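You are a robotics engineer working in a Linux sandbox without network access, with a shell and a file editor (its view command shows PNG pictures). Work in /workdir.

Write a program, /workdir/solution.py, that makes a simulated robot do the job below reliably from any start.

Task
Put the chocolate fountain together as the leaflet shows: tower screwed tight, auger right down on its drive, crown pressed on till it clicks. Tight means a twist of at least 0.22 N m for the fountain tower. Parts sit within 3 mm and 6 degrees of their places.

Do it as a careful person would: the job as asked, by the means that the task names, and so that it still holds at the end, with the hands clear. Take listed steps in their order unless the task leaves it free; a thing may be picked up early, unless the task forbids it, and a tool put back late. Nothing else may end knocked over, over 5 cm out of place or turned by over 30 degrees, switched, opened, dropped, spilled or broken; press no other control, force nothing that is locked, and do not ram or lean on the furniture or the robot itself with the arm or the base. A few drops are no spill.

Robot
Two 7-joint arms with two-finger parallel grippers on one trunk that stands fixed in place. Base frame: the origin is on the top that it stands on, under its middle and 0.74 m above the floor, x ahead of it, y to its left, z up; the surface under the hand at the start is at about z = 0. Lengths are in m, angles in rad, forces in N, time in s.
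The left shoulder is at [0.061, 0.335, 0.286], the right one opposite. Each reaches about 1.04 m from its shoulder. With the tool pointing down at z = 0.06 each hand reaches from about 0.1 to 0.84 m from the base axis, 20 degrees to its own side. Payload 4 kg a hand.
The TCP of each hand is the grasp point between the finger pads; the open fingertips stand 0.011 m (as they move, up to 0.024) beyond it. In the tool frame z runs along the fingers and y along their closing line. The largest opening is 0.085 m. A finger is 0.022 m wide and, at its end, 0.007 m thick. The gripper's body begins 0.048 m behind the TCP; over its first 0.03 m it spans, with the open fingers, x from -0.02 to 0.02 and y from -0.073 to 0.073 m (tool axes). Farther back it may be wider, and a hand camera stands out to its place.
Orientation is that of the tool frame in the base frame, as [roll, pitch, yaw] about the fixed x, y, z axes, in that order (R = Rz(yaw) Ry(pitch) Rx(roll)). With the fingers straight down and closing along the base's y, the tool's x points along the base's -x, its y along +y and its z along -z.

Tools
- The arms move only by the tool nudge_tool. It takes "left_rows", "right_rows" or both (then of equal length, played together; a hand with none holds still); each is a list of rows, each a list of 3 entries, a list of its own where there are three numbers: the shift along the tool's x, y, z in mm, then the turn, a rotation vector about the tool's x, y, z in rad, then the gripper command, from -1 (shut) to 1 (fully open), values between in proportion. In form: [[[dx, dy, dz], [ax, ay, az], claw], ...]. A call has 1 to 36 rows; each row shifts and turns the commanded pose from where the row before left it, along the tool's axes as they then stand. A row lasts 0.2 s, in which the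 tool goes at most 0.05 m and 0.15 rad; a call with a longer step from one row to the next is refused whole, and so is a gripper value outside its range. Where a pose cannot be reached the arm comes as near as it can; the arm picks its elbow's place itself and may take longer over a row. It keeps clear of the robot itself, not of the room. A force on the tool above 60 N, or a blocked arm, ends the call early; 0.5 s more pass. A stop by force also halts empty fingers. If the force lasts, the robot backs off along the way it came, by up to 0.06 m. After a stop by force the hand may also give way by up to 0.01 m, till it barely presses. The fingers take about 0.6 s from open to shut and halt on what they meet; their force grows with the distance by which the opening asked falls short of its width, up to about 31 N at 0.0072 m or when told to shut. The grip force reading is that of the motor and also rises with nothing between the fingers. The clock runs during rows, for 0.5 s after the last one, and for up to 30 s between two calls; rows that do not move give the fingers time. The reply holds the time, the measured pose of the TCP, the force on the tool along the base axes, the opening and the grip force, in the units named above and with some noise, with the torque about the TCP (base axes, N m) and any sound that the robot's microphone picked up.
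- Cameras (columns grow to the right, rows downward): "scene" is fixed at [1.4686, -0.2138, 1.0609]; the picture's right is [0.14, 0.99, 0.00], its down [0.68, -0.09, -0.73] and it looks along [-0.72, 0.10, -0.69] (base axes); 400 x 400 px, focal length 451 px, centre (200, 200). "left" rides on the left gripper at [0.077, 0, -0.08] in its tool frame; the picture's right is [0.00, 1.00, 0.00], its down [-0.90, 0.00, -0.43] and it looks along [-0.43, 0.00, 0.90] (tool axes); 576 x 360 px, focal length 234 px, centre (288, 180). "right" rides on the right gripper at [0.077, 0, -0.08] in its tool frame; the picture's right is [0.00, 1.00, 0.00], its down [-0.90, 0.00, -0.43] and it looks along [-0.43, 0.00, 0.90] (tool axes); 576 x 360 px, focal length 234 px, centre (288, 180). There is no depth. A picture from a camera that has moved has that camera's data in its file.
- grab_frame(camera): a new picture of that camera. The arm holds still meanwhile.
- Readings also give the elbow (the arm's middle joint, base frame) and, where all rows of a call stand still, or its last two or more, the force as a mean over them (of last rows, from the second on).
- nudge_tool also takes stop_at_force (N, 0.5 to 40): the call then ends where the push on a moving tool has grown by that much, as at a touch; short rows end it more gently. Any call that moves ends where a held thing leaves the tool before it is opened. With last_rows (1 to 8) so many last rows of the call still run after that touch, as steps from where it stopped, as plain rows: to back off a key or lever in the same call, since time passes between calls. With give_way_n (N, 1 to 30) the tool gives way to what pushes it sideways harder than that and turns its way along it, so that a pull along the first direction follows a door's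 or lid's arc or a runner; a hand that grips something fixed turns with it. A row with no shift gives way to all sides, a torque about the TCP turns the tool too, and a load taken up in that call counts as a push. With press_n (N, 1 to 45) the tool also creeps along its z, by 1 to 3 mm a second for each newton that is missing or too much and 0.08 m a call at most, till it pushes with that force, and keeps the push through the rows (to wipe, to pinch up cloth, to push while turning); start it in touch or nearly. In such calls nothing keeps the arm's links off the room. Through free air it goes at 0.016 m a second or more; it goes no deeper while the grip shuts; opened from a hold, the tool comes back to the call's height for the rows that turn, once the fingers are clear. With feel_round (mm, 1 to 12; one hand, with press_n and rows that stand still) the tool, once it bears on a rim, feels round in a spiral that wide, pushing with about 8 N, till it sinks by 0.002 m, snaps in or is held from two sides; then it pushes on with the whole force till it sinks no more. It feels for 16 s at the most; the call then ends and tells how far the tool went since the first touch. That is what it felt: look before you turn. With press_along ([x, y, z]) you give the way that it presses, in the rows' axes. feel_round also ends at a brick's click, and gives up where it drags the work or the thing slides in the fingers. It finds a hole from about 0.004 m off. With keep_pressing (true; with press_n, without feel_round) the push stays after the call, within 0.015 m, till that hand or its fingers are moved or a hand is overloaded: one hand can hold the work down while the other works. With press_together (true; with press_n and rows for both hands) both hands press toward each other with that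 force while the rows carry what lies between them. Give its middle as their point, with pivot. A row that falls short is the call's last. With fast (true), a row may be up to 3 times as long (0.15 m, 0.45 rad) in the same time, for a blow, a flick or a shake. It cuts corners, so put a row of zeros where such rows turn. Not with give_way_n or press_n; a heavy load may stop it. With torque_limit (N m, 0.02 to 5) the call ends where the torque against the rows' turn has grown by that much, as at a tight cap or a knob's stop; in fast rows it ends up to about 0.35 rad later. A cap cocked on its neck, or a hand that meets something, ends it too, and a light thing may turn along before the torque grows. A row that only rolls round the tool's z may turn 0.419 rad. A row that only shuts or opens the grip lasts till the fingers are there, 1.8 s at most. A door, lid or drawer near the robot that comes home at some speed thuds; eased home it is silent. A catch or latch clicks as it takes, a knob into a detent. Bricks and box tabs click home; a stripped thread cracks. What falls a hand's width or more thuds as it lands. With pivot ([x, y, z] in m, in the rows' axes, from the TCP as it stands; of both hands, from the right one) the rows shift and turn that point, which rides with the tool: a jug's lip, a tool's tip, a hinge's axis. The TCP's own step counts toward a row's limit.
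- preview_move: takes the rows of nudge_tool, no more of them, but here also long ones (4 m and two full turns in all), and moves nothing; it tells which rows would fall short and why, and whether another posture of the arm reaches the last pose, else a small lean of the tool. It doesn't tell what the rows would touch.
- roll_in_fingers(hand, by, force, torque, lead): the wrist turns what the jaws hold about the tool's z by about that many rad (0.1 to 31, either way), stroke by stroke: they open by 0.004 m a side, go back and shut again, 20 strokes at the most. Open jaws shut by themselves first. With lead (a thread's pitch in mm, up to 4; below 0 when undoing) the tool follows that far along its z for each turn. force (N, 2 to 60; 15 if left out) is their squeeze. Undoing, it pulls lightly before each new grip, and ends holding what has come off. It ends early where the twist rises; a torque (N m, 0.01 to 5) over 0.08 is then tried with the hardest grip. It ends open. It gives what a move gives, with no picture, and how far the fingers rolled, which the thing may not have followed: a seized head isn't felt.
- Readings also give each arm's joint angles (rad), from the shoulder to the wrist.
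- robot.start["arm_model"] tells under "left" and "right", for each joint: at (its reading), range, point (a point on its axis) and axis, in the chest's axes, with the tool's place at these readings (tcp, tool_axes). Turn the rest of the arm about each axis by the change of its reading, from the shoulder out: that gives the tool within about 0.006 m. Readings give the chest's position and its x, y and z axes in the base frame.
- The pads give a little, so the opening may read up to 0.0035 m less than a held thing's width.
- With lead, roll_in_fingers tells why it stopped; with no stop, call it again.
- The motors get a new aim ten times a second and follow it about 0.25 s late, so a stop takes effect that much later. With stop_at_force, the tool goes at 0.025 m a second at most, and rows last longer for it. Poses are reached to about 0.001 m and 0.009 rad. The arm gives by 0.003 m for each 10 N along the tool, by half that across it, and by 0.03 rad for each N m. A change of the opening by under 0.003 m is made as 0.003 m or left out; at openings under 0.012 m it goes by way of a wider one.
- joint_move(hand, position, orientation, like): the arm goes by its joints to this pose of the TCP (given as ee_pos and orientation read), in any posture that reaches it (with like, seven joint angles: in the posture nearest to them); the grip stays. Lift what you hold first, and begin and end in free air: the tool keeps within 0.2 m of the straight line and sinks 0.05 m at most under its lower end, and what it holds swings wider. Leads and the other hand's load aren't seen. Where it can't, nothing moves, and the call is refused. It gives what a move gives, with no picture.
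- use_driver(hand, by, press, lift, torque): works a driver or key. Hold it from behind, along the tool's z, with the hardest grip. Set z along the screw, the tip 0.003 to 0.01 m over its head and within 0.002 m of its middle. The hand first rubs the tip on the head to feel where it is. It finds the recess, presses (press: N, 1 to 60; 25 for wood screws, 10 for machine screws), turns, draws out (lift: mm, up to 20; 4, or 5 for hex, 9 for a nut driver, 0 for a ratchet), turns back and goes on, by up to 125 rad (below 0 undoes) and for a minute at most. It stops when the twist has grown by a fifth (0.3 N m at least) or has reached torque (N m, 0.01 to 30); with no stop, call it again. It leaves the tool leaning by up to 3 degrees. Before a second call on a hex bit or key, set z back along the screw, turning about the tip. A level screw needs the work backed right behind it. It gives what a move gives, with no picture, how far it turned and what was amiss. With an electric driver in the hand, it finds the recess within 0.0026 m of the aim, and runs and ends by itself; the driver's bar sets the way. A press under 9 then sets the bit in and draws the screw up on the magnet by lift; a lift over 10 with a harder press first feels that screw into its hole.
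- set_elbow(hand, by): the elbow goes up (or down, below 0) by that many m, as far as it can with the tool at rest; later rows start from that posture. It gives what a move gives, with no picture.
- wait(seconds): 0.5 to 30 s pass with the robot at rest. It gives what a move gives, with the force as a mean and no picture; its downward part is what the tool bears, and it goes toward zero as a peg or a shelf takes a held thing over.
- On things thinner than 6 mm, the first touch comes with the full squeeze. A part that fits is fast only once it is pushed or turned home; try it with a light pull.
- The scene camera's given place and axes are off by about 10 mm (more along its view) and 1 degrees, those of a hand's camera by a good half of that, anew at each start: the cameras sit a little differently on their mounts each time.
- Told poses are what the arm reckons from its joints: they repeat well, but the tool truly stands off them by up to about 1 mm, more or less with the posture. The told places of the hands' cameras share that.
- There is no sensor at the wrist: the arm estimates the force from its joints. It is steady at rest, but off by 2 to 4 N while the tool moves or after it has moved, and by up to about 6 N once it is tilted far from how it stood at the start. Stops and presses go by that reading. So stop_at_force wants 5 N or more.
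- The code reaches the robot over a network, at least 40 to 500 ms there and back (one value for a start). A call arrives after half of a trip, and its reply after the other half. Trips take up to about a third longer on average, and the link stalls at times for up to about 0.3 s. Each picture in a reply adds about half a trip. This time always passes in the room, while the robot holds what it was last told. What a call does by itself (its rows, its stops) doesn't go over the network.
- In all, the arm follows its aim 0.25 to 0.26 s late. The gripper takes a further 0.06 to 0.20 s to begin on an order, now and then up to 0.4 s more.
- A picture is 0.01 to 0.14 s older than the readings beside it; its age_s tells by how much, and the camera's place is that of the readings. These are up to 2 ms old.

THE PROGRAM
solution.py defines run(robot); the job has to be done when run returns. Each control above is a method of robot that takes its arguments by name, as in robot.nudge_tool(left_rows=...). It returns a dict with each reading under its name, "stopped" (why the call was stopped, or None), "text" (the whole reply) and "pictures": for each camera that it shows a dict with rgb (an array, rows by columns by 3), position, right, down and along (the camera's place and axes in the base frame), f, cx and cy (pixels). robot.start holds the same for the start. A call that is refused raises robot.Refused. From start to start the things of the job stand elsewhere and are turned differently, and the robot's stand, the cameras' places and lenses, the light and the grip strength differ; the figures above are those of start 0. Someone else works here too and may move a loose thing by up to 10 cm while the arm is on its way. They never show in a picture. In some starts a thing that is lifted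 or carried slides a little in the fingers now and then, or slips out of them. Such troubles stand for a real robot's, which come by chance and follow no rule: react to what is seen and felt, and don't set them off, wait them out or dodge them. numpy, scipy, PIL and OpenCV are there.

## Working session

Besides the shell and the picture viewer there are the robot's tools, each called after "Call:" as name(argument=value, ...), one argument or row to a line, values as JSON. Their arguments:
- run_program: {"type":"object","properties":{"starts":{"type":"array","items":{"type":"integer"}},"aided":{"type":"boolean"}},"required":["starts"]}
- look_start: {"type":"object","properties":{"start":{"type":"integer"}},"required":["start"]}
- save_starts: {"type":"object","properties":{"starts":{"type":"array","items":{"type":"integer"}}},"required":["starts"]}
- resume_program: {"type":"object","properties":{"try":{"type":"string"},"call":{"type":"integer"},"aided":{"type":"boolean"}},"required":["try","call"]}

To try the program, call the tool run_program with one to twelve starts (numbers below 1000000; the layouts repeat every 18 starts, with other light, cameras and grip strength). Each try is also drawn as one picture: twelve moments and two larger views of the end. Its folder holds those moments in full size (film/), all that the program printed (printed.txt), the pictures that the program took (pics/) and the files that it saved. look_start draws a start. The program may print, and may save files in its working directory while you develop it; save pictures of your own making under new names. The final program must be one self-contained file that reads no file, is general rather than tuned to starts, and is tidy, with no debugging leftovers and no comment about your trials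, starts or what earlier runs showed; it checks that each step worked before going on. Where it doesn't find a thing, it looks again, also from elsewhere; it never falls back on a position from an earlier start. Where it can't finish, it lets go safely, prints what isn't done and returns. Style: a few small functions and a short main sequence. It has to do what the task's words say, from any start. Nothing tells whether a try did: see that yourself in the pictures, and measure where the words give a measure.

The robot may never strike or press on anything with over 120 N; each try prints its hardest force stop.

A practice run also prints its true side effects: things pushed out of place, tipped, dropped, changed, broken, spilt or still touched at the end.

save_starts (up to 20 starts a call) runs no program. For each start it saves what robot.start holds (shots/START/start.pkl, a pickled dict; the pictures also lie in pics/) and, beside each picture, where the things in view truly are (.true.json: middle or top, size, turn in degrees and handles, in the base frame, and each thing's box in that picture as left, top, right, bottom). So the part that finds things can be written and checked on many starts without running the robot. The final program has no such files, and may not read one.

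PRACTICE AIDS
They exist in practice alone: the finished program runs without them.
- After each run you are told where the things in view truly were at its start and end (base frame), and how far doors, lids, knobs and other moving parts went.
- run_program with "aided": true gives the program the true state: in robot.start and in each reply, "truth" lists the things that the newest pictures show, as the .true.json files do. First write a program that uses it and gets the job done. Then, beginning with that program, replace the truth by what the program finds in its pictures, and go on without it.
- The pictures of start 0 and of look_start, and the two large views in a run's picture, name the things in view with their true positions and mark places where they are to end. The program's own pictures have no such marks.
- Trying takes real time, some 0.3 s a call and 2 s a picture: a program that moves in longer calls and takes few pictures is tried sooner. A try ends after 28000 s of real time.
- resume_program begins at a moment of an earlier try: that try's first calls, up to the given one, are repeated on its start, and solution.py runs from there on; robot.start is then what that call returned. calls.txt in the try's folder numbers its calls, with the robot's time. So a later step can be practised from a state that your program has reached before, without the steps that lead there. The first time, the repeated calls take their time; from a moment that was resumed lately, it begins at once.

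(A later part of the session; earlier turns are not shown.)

```bash
cd /workdir; ls; ls dev runs; cat dev/lib0.py
```

```text
dev
pics
runs
shots
solution.py
start0
v
dev:
crop.py
dims.py
e1.py
e10.py
e2.py
e3.py
e4.py
e5.py
e6.py
e7.py
e8.py
e9.py
lib0.py
mont.py
vis0.py

runs:
002_start0
003_start3
004_start3
005_start3
006_start3
007_start3
008_start3
009_start3
010_start3
011_start0
011_start1
011_start10
011_start2
011_start5
011_start7
import numpy as np, pickle, time, os
from scipy.spatial.transform import Rotation as Rot
from PIL import Image
CAM_P=np.array([0.077,0,-0.08])
CAM_R=np.array([[0,1,0],[-0.9029,0,-0.4299],[-0.4299,0,0.9029]]).T
def unit(v): v=np.array(v,float); return v/np.linalg.norm(v)
def down(yaw_deg):
    "fingers down; camera side (tool x) points at yaw_deg"
    a=np.radians(yaw_deg); x=np.array([np.cos(a),np.sin(a),0]); z=np.array([0,0,-1.])
    return np.column_stack([x,np.cross(z,x),z])
def cam_pose(c,target,dn):
    a=unit(np.array(target)-c); d=unit(np.array(dn)-a*np.dot(a,dn)); r=np.cross(d,a)
    R=np.column_stack([r,d,a])@CAM_R.T
    return np.array(c)-R@CAM_P,R
class Bot:
    def __init__(s,robot):
        s.r=robot; s.last=robot.start; s.claw={'left':1.,'right':1.}; s.n=0
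        for h in ('left','right'):
            if s.last[h+'_opening']<0.08: s.claw[h]=-1
    def pose(s,h):
        return np.array(s.last[h+'_ee_pos']),Rot.from_euler('xyz',s.last[h+'_orientation']).as_matrix()
    def call(s,name,**k):
        t=time.time(); o=getattr(s.r,name)(**k); s.dt=time.time()-t
        if 'left_ee_pos' in o: s.last=o
        return o
    def rows(s,h,p,R=None,step=0.04,turn=0.13,claw=None):
        p0,R0=s.pose(h); R=R0 if R is None else R
        rv=Rot.from_matrix(R0.T@R).as_rotvec(); d=np.array(p)-p0
        n=max(1,int(np.ceil(max(np.linalg.norm(d)/step,np.linalg.norm(rv)/turn))))
        if claw is not None: s.claw[h]=claw
        out=[]
        for i in range(n):
            Ri=R0@Rot.from_rotvec(rv*i/n).as_matrix()
            out.append([(Ri.T@d/n*1000).tolist(),(rv/n).tolist(),s.claw[h]])
        return out
    def move(s,h,p,R=None,step=0.04,turn=0.13,claw=None,**k):
        rows=s.rows(h,p,R,step,turn,claw)
        for i in range(0,len(rows),36):
            o=s.call('nudge_tool',**{h+'_rows':rows[i:i+36]},**k)
            if o['stopped']: break
        s.show(h,'move',p)
        return o
    def jmove(s,h,p,R,**k):
        try:
            o=s.call('joint_move',hand=h,position=list(map(float,p)),orientation=Rot.from_matrix(R).as_euler('xyz').tolist(),**k)
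        except s.r.Refused as e:
            print('refused',e); return None
        s.show(h,'jmove',p); return o
    def grip(s,h,w,n=1):
        s.claw[h]=float(np.clip(w/0.085*2-1,-1,1))
        o=s.call('nudge_tool',**{h+'_rows':[[[0,0,0],[0,0,0],s.claw[h]]]*n}); s.show(h,'grip'); return o
    def show(s,h,tag,p=None):
        o=s.last; q=np.array(o[h+'_ee_pos'])
        print('%s %s t=%.1f (%.1fs) p=%s%s F=%s T=%s op=%.4f ff=%.1f %s %s'%(tag,h[0],o['clock'],s.dt,np.round(q*1000,1).tolist(),'' if p is None else ' err=%s'%np.round((q-p)*1000,1).tolist(),o[h+'_contact_force'],o[h+'_torque'],o[h+'_opening'],o[h+'_finger_force'],(o['stopped'] or '')[:70],[ (k,v) for k,v in o.items() if 'sound' in k or 'heard' in k] or ''))
    def snap(s,cam,name):
        o=s.r.grab_frame(camera=cam); p=o['pictures'][cam]
        Image.fromarray(p['rgb']).save(name+'.png')
        pickle.dump({'pic':dict(p),'truth':o.get('truth'),'state':{k:v for k,v in s.last.items() if k not in('pictures','text','truth','arm_model')}},open(name+'.pkl','wb'))
        return o
def truth(o):
    t=o['truth']
    if isinstance(t,dict): t=t.get('things',t)
    return {x['name'].replace('fountain ','').replace('chocolate ',''):x for x in t}
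def tool(psi,theta=0,roll=0):
    "camera azimuth psi, tool z tilted by theta toward psi; roll about tool x"
    return down(psi)@Rot.from_rotvec([0,np.radians(theta),0]).as_matrix()@Rot.from_rotvec([np.radians(roll),0,0]).as_matrix()
def hor(a): a=np.radians(a); return np.array([np.cos(a),np.sin(a),0])
UP=np.array([0,0,1.])
def tip(w): return 0.011+np.sqrt(0.0571**2-(w/2-0.0047)**2)-0.043
def see(b,*names):
    o=b.r.grab_frame(camera='scene'); T=truth(o)
    for n in names:
        if n in T: print('   TRUE',n,T[n]['centre'],'yaw',T[n]['yaw'],'tilt',T[n]['tilt'],T[n]['foot_top_z'])
        else: print('   TRUE',n,'not seen')
    return T
def extra(o):
    L=[l for l in o['text'].split('\n') if not l.startswith(('left_','right_','chest','clock','right joints','left joints'))]
    if L: print('   TEXT',' | '.join(L)[:600])
def observe(b,t,az,el,dist):
    d=hor(az)*np.cos(np.radians(el))+UP*np.sin(np.radians(el))
    return cam_pose(np.array(t)+d*dist,t,-UP)
```

```bash
cd /workdir; cat dev/e10.py; cat dev/vis0.py; cat dev/dims.py
```

```text
class Log(Bot):
    def __init__(s,r):
        super().__init__(r); s.T=truth(r.start); s.held=None; s.rel=None
    def show(s,h,tag,p=None):
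        o=s.last; T=truth(o); msg=''
        for n,t in T.items():
            if n in s.T and n!=s.held and (np.abs(np.array(t['centre'])-s.T[n]['centre']).max()>0.0035): msg+=' MOVED %s %s->%s t%d;'%(n,s.T[n]['centre'],t['centre'],t['tilt'])
        s.T.update(T)
        if s.held in T and h==s.hand:
            q,R=s.pose(h); rel=np.round(R.T@(np.array(T[s.held]['centre'])-q)*1000)
            msg+=' rel %s tilt %d z %.3f'%(rel.tolist(),T[s.held]['tilt'],T[s.held]['centre'][2])
            if s.rel is not None and np.abs(rel-s.rel).max()>2.5: msg+=' SLID'
            s.rel=rel
        print('%s %s t=%.0f p=%s op=%.4f %s %s%s'%(tag,h[0],o['clock'],np.round(np.array(o[h+'_ee_pos'])*1000).astype(int).tolist(),o[h+'_opening'],(o['stopped'] or '')[:110],o.get('heard',''),msg))
    def snap(s,cam,name):
        o=Bot.snap(s,cam,name); s.last=dict(s.last,truth=o['truth']); s.show(cam,'snap '+name); return o
def spin(b,h,a,step=0.4,dz=0,**k):
    n=int(np.ceil(abs(a)/step)); o=b.call('nudge_tool',**{h+'_rows':[[[0,0,dz/n],[0,0,a/n],b.claw[h]]]*n},**k); b.show(h,'spin'); return o
def pick(b,h,n,off,R,w,back):
    for k in range(3):
        c=np.array(b.T[n]['centre']); g=c+off
        p=b.pose(h)[0]; top=max(p[2],0.3)
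        b.move(h,[p[0],p[1],top]); b.move(h,[*(g+back)[:2],top],R,claw=w/0.0425-1)
        b.move(h,g+back,R); b.snap(h,n[:5]+'_pre%d'%k)
        if np.abs(np.array(b.T[n]['centre'])-c).max()>0.003: continue
        if b.T[n]['tilt']>20: raise StopIteration
        b.move(h,g,R,stop_at_force=8); b.grip(h,0); b.held=n; b.hand=h; b.rel=None; b.snap(h,n[:5]+'_grip%d'%k)
        b.move(h,g+UP*0.03,R)
        return
def over(b,h,n,R,B,foot,high):
    p=b.pose(h)[0]; d=p-b.T[n]['centre']; H=b.T[n]['size'][2]/2
    b.move(h,[p[0],p[1],high+H+d[2]]); b.snap(h,n[:5]+'_up')
    p,R0=b.pose(h); d=R@R0.T@(p-b.T[n]['centre'])
    b.move(h,B+UP*(high+H)+d,R); b.move(h,B+UP*(foot+H)+d,R); b.snap(h,n[:5]+'_over')
    if h=='right': b.snap('left',n[:5]+'_obs')
    d=b.pose(h)[0]-b.T[n]['centre']
    if np.linalg.norm(d)>0.13 or b.last[h+'_opening']<0.001: print('LOST',n); b.snap('scene','lost'); raise StopIteration
    B=np.array([*b.T['base']['centre'][:2],0])
    b.move(h,B+UP*(foot+H)+d,R); return B+UP*H+d
def seat(b,h,n,p0,z):
    R=b.pose(h)[1]
    b.move(h,p0+UP*(z-0.005),R,step=0.005,stop_at_force=6)
    if b.pose(h)[0][2]>p0[2]+z+0.004:
        extra(b.call('nudge_tool',**{h+'_rows':[[[0,0,0],[0,0,0],-1]]*3},press_n=8,feel_round=4,press_along=(R.T@-UP).tolist())); b.show(h,'feel')
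def job(b):
    h='right'; B=np.array([*b.T['base']['centre'][:2],0])
    b.move('left',[0.42,0.42,0.4],down(20))
    for k,(psi,d) in enumerate([(45,[0.03,0.03,0.36]),(-40,[0,0,0.15]),(110,[0,0,0.15]),(45,[-0.1,0.17,0.32])]):
        b.move(h,B+d,down(psi)); b.snap(h,'calr%d'%k)
    b.move(h,[0.45,-0.35,0.42],down(20)); h='left'
    for k,(psi,d) in enumerate([(-45,[0.0,0.1,0.33]),(40,[0,0,0.15]),(-110,[0,0,0.15])]):
        b.move(h,B+d,down(psi)); b.snap(h,'call%d'%k)
    OBS=B+hor(65)*0.2
    b.move(h,OBS+UP*0.26,tool(-115,75)); b.snap(h,'call3'); h='right'
    R=tool(45,0,18); R=R if R[:,2]@hor(135)<0 else tool(45,0,-18)
    pick(b,h,'basin',hor(135)*0.0895+UP*0.0205-R[:,2]*0.004,R,0.036,-R[:,2]*0.05)
    p=over(b,h,'basin',R,B,0.108,0.13); seat(b,h,'basin',p,0.072); b.held=None; b.grip(h,0.035); b.move(h,b.pose(h)[0]-R[:,2]*0.05+UP*0.08); b.snap(h,'basin_done')
    pick(b,h,'tower',UP*0.07,tool(20),0.065,UP*0.06); R=tool(-25)
    p=over(b,h,'tower',R,B,0.108,0.2); seat(b,h,'tower',p,0.085); b.held=None
    p=b.pose(h)[0]
    for i in range(6):
        b.grip(h,0.046); b.move(h,p-UP*min(0.009,0.0022*i)); spin(b,h,b.last[h+'_joint angles'][6]-2.6); b.grip(h,0)
        o=spin(b,h,5.0,step=0.3,press_n=6,torque_limit=0.25)
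        if o['stopped']: break
    spin(b,h,0.4,step=0.025,press_n=20,torque_limit=0.45); print(b.T['tower'],b.T['base']['yaw'])
    b.grip(h,0.046); b.move(h,b.pose(h)[0]+UP*0.07); spin(b,h,b.last[h+'_joint angles'][6]+0.8); b.snap(h,'tower_done')
    b.move('left',OBS+UP*0.33,tool(-115,75))
    pick(b,h,'auger',UP*0.093,tool(45),0.04,UP*0.045)
    p=over(b,h,'auger',R,B,0.245,0.255); seat(b,h,'auger',p,0.09); spin(b,h,1.1,step=0.15,press_n=5); b.held=None; b.grip(h,0.04); b.move(h,b.pose(h)[0]+UP*0.05); b.snap(h,'auger_done'); b.snap('left','auger_done2')
    b.move(h,[0.45,-0.35,0.42],down(20)); h='left'; G=np.array([-0.009,0,0.013])
    for n,H,ro,z in (('large tier',0.037,0.0265,0.112),('medium tier',0.033,0.023,0.153),('small tier',0.029,0.0195,0.190)):
        R=tool(-140 if n[0]=='m' else -120,68)
        pick(b,h,n,UP*(H/2-0.007)-R@G,R,2*ro+0.02,UP*0.035-R[:,2]*0.02); R=tool(-115,68)
        p=over(b,h,n,R,B,0.27,0.28); seat(b,h,n,p,z); b.held=None; b.grip(h,2*ro+0.02); b.move(h,b.pose(h)[0]-R[:,2]*0.08); b.snap(h,n[:5]+'_done')
    b.move('left',OBS+UP*0.3,tool(-115,75)); h='right'; R=tool(-25)
    b.move(h,[0.3,-0.15,0.4],tool(45))
    pick(b,h,'crown',UP*0.021,tool(45),0.068,UP*0.045)
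    p=over(b,h,'crown',R,B,0.268,0.275); seat(b,h,'crown',p,0.227); b.held=None
    for f in (8,14,20):
        if b.last.get('heard'): break
        b.call('nudge_tool',right_rows=[[[0,0,0],[0,0,0],-1]]*6,press_n=f); b.show(h,'press%d'%f)
    b.grip(h,0.07); b.move(h,b.pose(h)[0]+UP*0.06); b.snap(h,'crown_done'); b.snap('left','crown_done2')
def run(robot):
    try: job(Log(robot))
    except StopIteration: pass
import numpy as np, cv2, pickle
from scipy.spatial.transform import Rotation as Rot
from scipy.optimize import least_squares
def unit(v): v=np.asarray(v,float); return v/np.linalg.norm(v,axis=-1,keepdims=True)
def frame(axis):
    z=unit(axis); x=unit(np.cross([0.3,1,0.2],z)) 
    return np.column_stack([x,np.cross(z,x),z])
def edges(outline,rings,eye,step=3.0):
    "outline closed (r,z) mm; eye in mm in the part's frame. returns pts,tangents (mm), ids"
    o=np.asarray(outline,float); a,b=o,np.roll(o,-1,0); d=b-a
    rho,az=np.hypot(eye[0],eye[1]),np.arctan2(eye[1],eye[0])
    P=[];T=[];I=[]
    for k in rings:
        r,z=o[k]; n=max(12,int(2*np.pi*r/step)); ph=np.arange(n)*2*np.pi/n
        P.append(np.c_[r*np.cos(ph),r*np.sin(ph),np.full(n,z)]); T.append(np.c_[-np.sin(ph),np.cos(ph),0*ph]); I.append(np.c_[np.full(n,k),0*ph,ph])
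    for k in range(len(o)):
        L=np.hypot(*d[k])
        if L<1e-6 or abs(d[k,1])<0.2 or max(a[k,0],b[k,0])<0.1: continue
        dr,dz=d[k]/L; n=max(1,int(L/step)); s=(np.arange(n)+.5)/n; r,z=(a[k]+s[:,None]*d[k]).T
        c=(dz*r-dr*(z-eye[2]))/(dz*rho+1e-9)
        ok=np.abs(c)<1
        for sg in (1,-1):
            ph=az+sg*np.arccos(c[ok])
            P.append(np.c_[r[ok]*np.cos(ph),r[ok]*np.sin(ph),z[ok]]); T.append(np.c_[dr*np.cos(ph),dr*np.sin(ph),dz+0*ph]); I.append(np.c_[np.full(ok.sum(),k),s[ok],ph])
    P,T,I=np.vstack(P),np.vstack(T),np.vstack(I)
    v=unit(eye-P); Q=P+v*1.5
    dz=np.where(np.abs(d[:,1])<1e-3,1e-2,d[:,1]); k=d[:,0]/dz
    r0=a[:,0]+k*(Q[:,2:]-a[:,1]); r1=k*v[:,2:]
    A=(v[:,:2]**2).sum(1)[:,None]-r1**2; B=(Q[:,:2]*v[:,:2]).sum(1)[:,None]-r0*r1; C=(Q[:,:2]**2).sum(1)[:,None]-r0**2
    disc=B*B-A*C; hid=np.zeros(len(P),bool)
    for sg in (1,-1):
        t=(-B+sg*np.sqrt(np.abs(disc)))/(A+1e-12); s=(Q[:,2:]+t*v[:,2:]-a[:,1])/dz
        hid|=((disc>1e-6*B*B*0+np.abs(A)*0.3*0)&(t>0)&(s>0)&(s<1)&(np.sqrt(np.abs(disc))/np.abs(A+1e-12)>np.where(np.abs(d[:,1])<0.2,0,0.8))).any(1)
    return P[~hid],T[~hid],I[~hid]
class View:
    def __init__(s,pic):
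        s.rgb=pic['rgb']; s.p0=np.array(pic['position']); s.R0=Rot.from_matrix(np.column_stack([pic['right'],pic['down'],pic['along']])).as_matrix()
        s.f=pic['f']; s.c=np.array([pic['cx'],pic['cy']])-0.5
        lab=cv2.cvtColor(s.rgb.astype(np.float32)/255,cv2.COLOR_RGB2Lab)
        lab=cv2.GaussianBlur(lab,(0,0),0.7)
        s.gx=cv2.Scharr(lab,cv2.CV_32F,1,0,scale=1/32); s.gy=cv2.Scharr(lab,cv2.CV_32F,0,1,scale=1/32)
        s.mount(np.zeros(6))
    def mount(s,m,df=0):
        s.p=s.p0+s.R0@m[:3]; s.R=s.R0@Rot.from_rotvec(m[3:6]).as_matrix(); s.ff=s.f+df
    def proj(s,P):
        q=(P-s.p)@s.R; return q[...,:2]/q[...,2:]*s.ff+s.c
    def search(s,uv,n,reach):
        o=np.arange(-reach,reach+.01,.5); xy=(uv[:,None]+o[:,None]*n[:,None]).astype(np.float32)
        gx=cv2.remap(s.gx,xy,None,cv2.INTER_CUBIC); gy=cv2.remap(s.gy,xy,None,cv2.INTER_CUBIC)
        gn=np.linalg.norm(gx*n[:,None,:1]+gy*n[:,None,1:],axis=2); gt=np.linalg.norm(gy*n[:,None,:1]-gx*n[:,None,1:],axis=2)
        l,m,r=gn[:,:-2],gn[:,1:-1],gn[:,2:]
        w=(m>=l)*(m>r)*m**2/(m**2+6*gt[:,1:-1]**2+2.0**2)
        k=np.argmax(w*np.exp(-(o[1:-1]/reach)**2),1); i=np.arange(len(uv))
        off=o[1:-1][k]+0.25*(l-r)[i,k]/np.minimum((l-2*m+r)[i,k],-1e-6)
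        return np.clip(off,-reach,reach),w[i,k]
import sys; sys.path.insert(0,'dev')
from vis0 import *
D=dict(b_r0=75,b_r1=66,b_z1=68,b_r2=64,b_z2=72,b_rp=57,b_rb=12,b_zb=90,
 s_R=91.5,s_Ri=89,s_H=41,s_rw=28,s_zw=4,s_rh=13,s_r1=80,s_z1=16,s_r2=55,
 t_r1=26,t_z1=52,t_r2=22.5,t_z2=88,t_r3=19,t_z3=122,t_r4=16,t_ri=12.5,
 c_R=23,c_Ri=21.5,c_r=18.5,c_z=14,c_z2=24,c_ro=7.5,c_ri=5.5,c_zh=16,
 L_R=62,L_ro=26,L_ri=23,L_z=25,M_R=49,M_ro=22.5,M_ri=19.5,M_z=21,S_R=37.5,S_ro=19.5,S_ri=16.5,S_z=17,a_r=5,a_z=145)
def shapes(d):
    globals().update(d)
    def tier(R,ro,ri,z,H):
        return [(R,0),(R-(R-ro)*.2,z*.45),(R-(R-ro)*.55,z*.8),(ro,z),(ro,H),(ri,H),(ri,z-1),(R-3,0)],[0,3,4,5,6]
    return {'base':([(0,0),(b_r0,0),(b_r1,b_z1),(b_r2,b_z2),(b_rp,b_z2),(b_rb,b_z2),(b_rb,b_zb),(0,b_zb)],[1,3,4,5,6]),
     'basin':([(s_rh,0),(s_r2,0),(s_r1,s_z1),(s_R,s_H),(s_Ri,s_H),(s_r1-2,s_z1+1),(s_r2,2),(s_rw,2),(s_rw,s_zw),(s_rh,s_zw)],[3,4,8,9,0]),
     'tower':([(t_ri,0),(t_r1,0),(t_r1,t_z1),(t_r2,t_z1),(t_r2,t_z2),(t_r3,t_z2),(t_r3,t_z3),(t_r4,t_z3),(t_r4,160),(t_ri,160)],[1,2,3,4,5,6,7,8,9]),
     'crown':([(c_r-2,0),(c_r,0),(c_r,c_z),(c_R,c_z2),(c_R,30),(c_Ri,30),(c_Ri,c_z2),(c_r-2,c_z)],[1,4,5]),
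     'large tier':tier(L_R,L_ro,L_ri,L_z,37),'medium tier':tier(M_R,M_ro,M_ri,M_z,33),'small tier':tier(S_R,S_ro,S_ri,S_z,29),
     'auger':([(0,a_z),(a_r,a_z),(a_r,170),(0,170)],[2])}
run=sys.argv[1]; import glob
V={}
for f in sorted(glob.glob(run+'/*.pkl')):
    o=pickle.load(open(f,'rb')); n=f.split('/')[-1][:-4]; V[n]=View(o['pic'])
    st=o['state']; V[n].hand=int(np.linalg.norm(V[n].p0-st['left_ee_pos'])<np.linalg.norm(V[n].p0-st['right_ee_pos']))
    V[n].T={t['name'].replace('fountain ','').replace('chocolate ',''):t for t in o['truth']}
names=list(shapes(D)); T={}
for v in V.values(): T.update(v.T)
X0=np.array([[*T[n]['centre'][:2]] for n in names]); Z={n:T[n]['foot_top_z'][0] for n in names}
keys=list(D); d0=np.array([D[k] for k in keys],float)
x=np.zeros(14+X0.size+len(keys)); sig=np.r_[[.005]*3,[.01]*3,[.005]*3,[.01]*3,.01,.01,[.0006]*X0.size,[3.]*len(keys)]
if len(sys.argv)>2: sig[12:14]=3
def unpack(x):
    for v in V.values(): v.mount(x[6*v.hand:6*v.hand+6],x[12+v.hand])
    X=X0+x[14:14+X0.size].reshape(-1,2)
    return {n:np.r_[X[i],Z[n]] for i,n in enumerate(names)},shapes(dict(zip(keys,d0+x[14+X0.size:])))
def pts(sh,I):
    o=np.array(sh[0],float); k=I[:,0].astype(int); rz=o[k]+I[:,1:2]*(np.roll(o,-1,0)-o)[k]
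    return np.c_[rz[:,0]*np.cos(I[:,2]),rz[:,0]*np.sin(I[:,2]),rz[:,1]]/1000
for it,reach in enumerate([14,10,8,6,5,4,4,3,3,2,2,2,2]):
    pos,S=unpack(x); C=[]
    for vn,v in V.items():
        for n in names:
            if n=='basin' and (n not in v.T or np.abs(np.array(v.T[n]['centre'])-T[n]['centre']).max()>0.002): continue
            if ((pos[n]-v.p)@v.R)[2]<0.05 or np.linalg.norm(pos[n]-v.p)>0.42: continue
            P,Tn,I=edges(*S[n],(v.p-pos[n])*1000); P=P/1000+pos[n]
            uv=v.proj(P); t=unit(v.proj(P+Tn*1e-4)-uv); nn=np.c_[-t[:,1],t[:,0]]
            ok=(uv[:,0]>4)&(uv[:,0]<572)&(uv[:,1]>4)&(uv[:,1]<350)&~((uv[:,1]>205)&(np.abs(uv[:,0]-288)>75))&(((P-v.p)@v.R)[:,2]>0.03)
            if ok.sum()<5: continue
            off,w=v.search(uv[ok],nn[ok],reach)
            C.append((v,n,I[ok],uv[ok]+off[:,None]*nn[ok],nn[ok],w))
    def res(y):
        pos,S=unpack(y*sig)
        return np.concatenate([w*((v.proj(pts(S[n],I)+pos[n])-q)*nn).sum(1)*0.5 for v,n,I,q,nn,w in C]+[y*(np.where(np.arange(len(y))>=14+X0.size,30 if it<2 else 1,1))])
    r=least_squares(res,x/sig,loss='soft_l1',f_scale=reach/12,max_nfev=8); x=r.x*sig
print(np.round(x[:12]*1000,1),x[12:14]); print(np.round(x[14:14+X0.size]*1000,1))
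print({k:round(float(a),1) for k,a in zip(keys,d0+x[14+X0.size:])})
pos,S=unpack(x)
for vn,v in V.items():
    im=cv2.resize(v.rgb,None,fx=3,fy=3,interpolation=cv2.INTER_CUBIC)
    for vv,n,I,q,nn,w in C:
        if vv is v:
            for u in v.proj(pts(S[n],I)+pos[n]): cv2.circle(im,tuple(np.round(u*3+1).astype(int)),1,(0,255,0),-1)
    cv2.imwrite('v/o_%s.png'%vn,im[...,::-1])
```

View /workdir/start0/pics/000_scene.png

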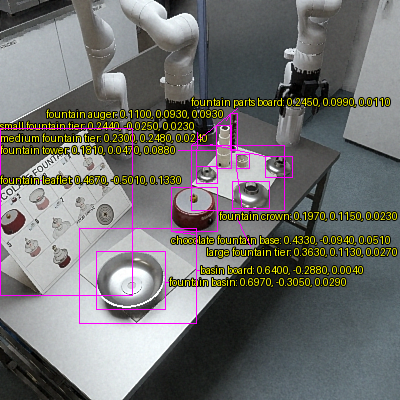

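```bash
cd /workdir; cat dev/mont.py; ls runs/011_start0; python dev/mont.py v/m.png 3 1 runs/011_start0/cal{r0,r1,r2,r3,l0,l1,l2,l3}.png runs/011_start0/basin_pre0.png runs/011_start0/basin_grip0.png runs/011_start0/basin_up.png runs/011_start0/basin_over.png
```

```text
import sys
from PIL import Image, ImageDraw
out=sys.argv[1]; cols=int(sys.argv[2]); sc=float(sys.argv[3]); fs=sys.argv[4:]
ims=[Image.open(f).convert('RGB') for f in fs]
ims=[i.resize((int(i.width*sc),int(i.height*sc)),Image.LANCZOS) for i in ims]
w=max(i.width for i in ims); h=max(i.height for i in ims)
W=Image.new('RGB',(w*cols,h*((len(ims)+cols-1)//cols)))
for k,i in enumerate(ims):
    ImageDraw.Draw(i).text((3,3),fs[k].split('/')[-1][:-4],fill=(255,255,0))
    W.paste(i,((k%cols)*w,(k//cols)*h))
W.save(out)
auger_done.pkl
auger_done.png
auger_done2.pkl
auger_done2.png
auger_grip0.pkl
auger_grip0.png
auger_obs.pkl
auger_obs.png
auger_over.pkl
auger_over.png
auger_pre0.pkl
auger_pre0.png
auger_up.pkl
auger_up.png
basin_done.pkl
basin_done.png
basin_grip0.pkl
basin_grip0.png
basin_obs.pkl
basin_obs.png
basin_over.pkl
basin_over.png
basin_pre0.pkl
basin_pre0.png
basin_up.pkl
basin_up.png
call0.pkl
call0.png
call1.pkl
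call1.png
call2.pkl
call2.png
call3.pkl
call3.png
calls.txt
calr0.pkl
calr0.png
calr1.pkl
calr1.png
calr2.pkl
calr2.png
calr3.pkl
calr3.png
crown_done.pkl
crown_done.png
crown_done2.pkl
crown_done2.png
crown_grip0.pkl
crown_grip0.png
crown_obs.pkl
crown_obs.png
crown_over.pkl
crown_over.png
crown_pre0.pkl
crown_pre0.png
crown_up.pkl
crown_up.png
film
film.png
large_done.pkl
large_done.png
large_grip0.pkl
large_grip0.png
large_over.pkl
large_over.png
large_pre0.pkl
large_pre0.png
large_up.pkl
large_up.png
mediu_done.pkl
mediu_done.png
mediu_grip0.pkl
mediu_grip0.png
mediu_over.pkl
mediu_over.png
mediu_pre0.pkl
mediu_pre0.png
mediu_up.pkl
mediu_up.png
pics
printed.txt
small_done.pkl
small_done.png
small_grip0.pkl
small_grip0.png
small_over.pkl
small_over.png
small_pre0.pkl
small_pre0.png
small_up.pkl
small_up.png
solution.py
tower_done.pkl
tower_done.png
tower_grip0.pkl
tower_grip0.png
tower_obs.pkl
tower_obs.png
tower_over.pkl
tower_over.png
tower_pre0.pkl
tower_pre0.png
tower_up.pkl
tower_up.png
```

View /workdir/v/m.png

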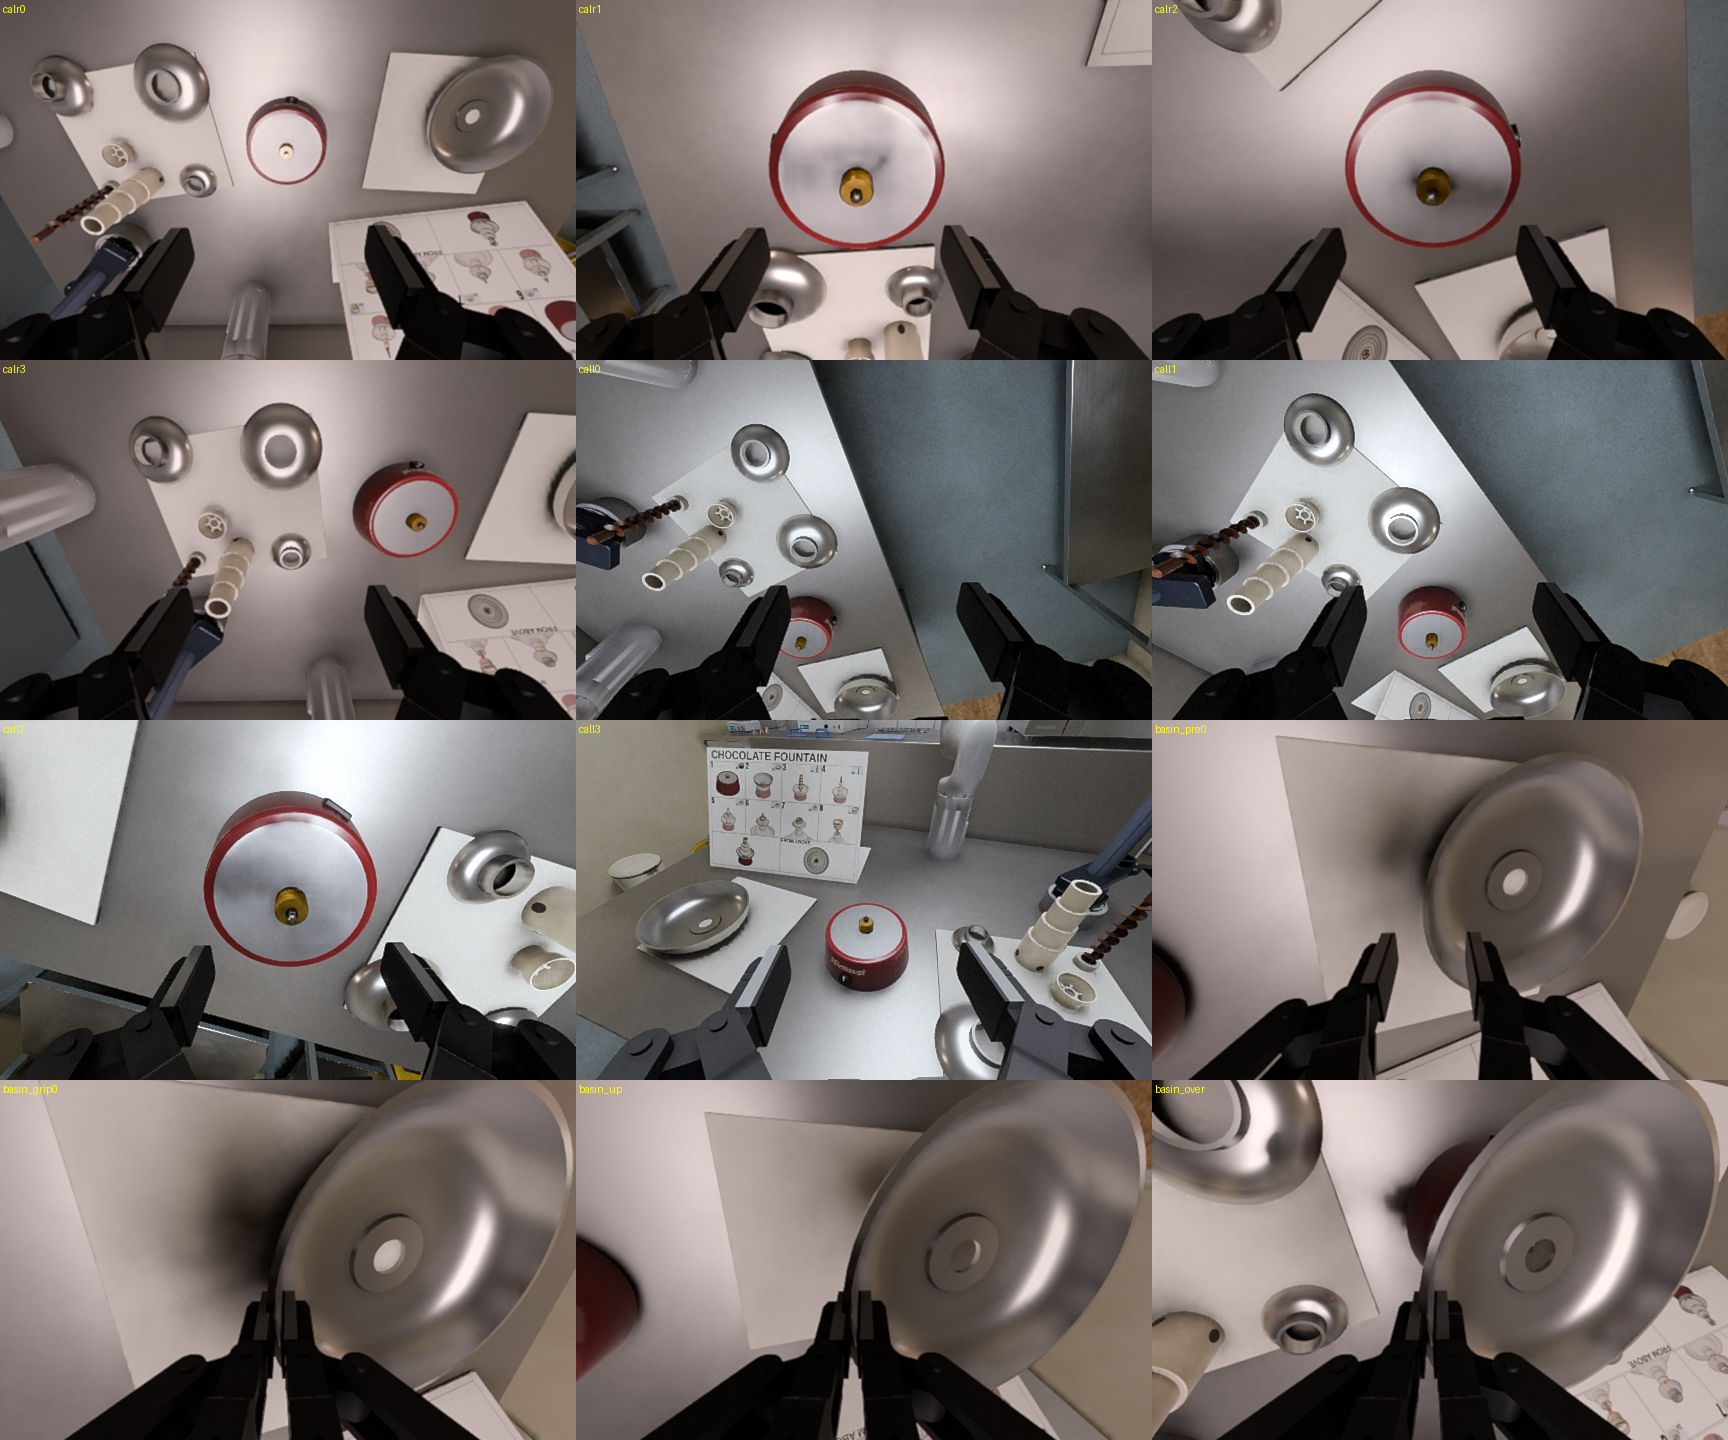

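```bash
cd /workdir; R=runs/011_start2; python dev/mont.py v/m.png 3 1 $R/tower_{pre0,grip0,over,obs,done}.png $R/auger_{pre0,grip0,over,obs,done}.png $R/large_{pre0,over,done}.png $R/small_over.png $R/crown_{pre0,over,obs,done}.png
```

```text
(no output)
```

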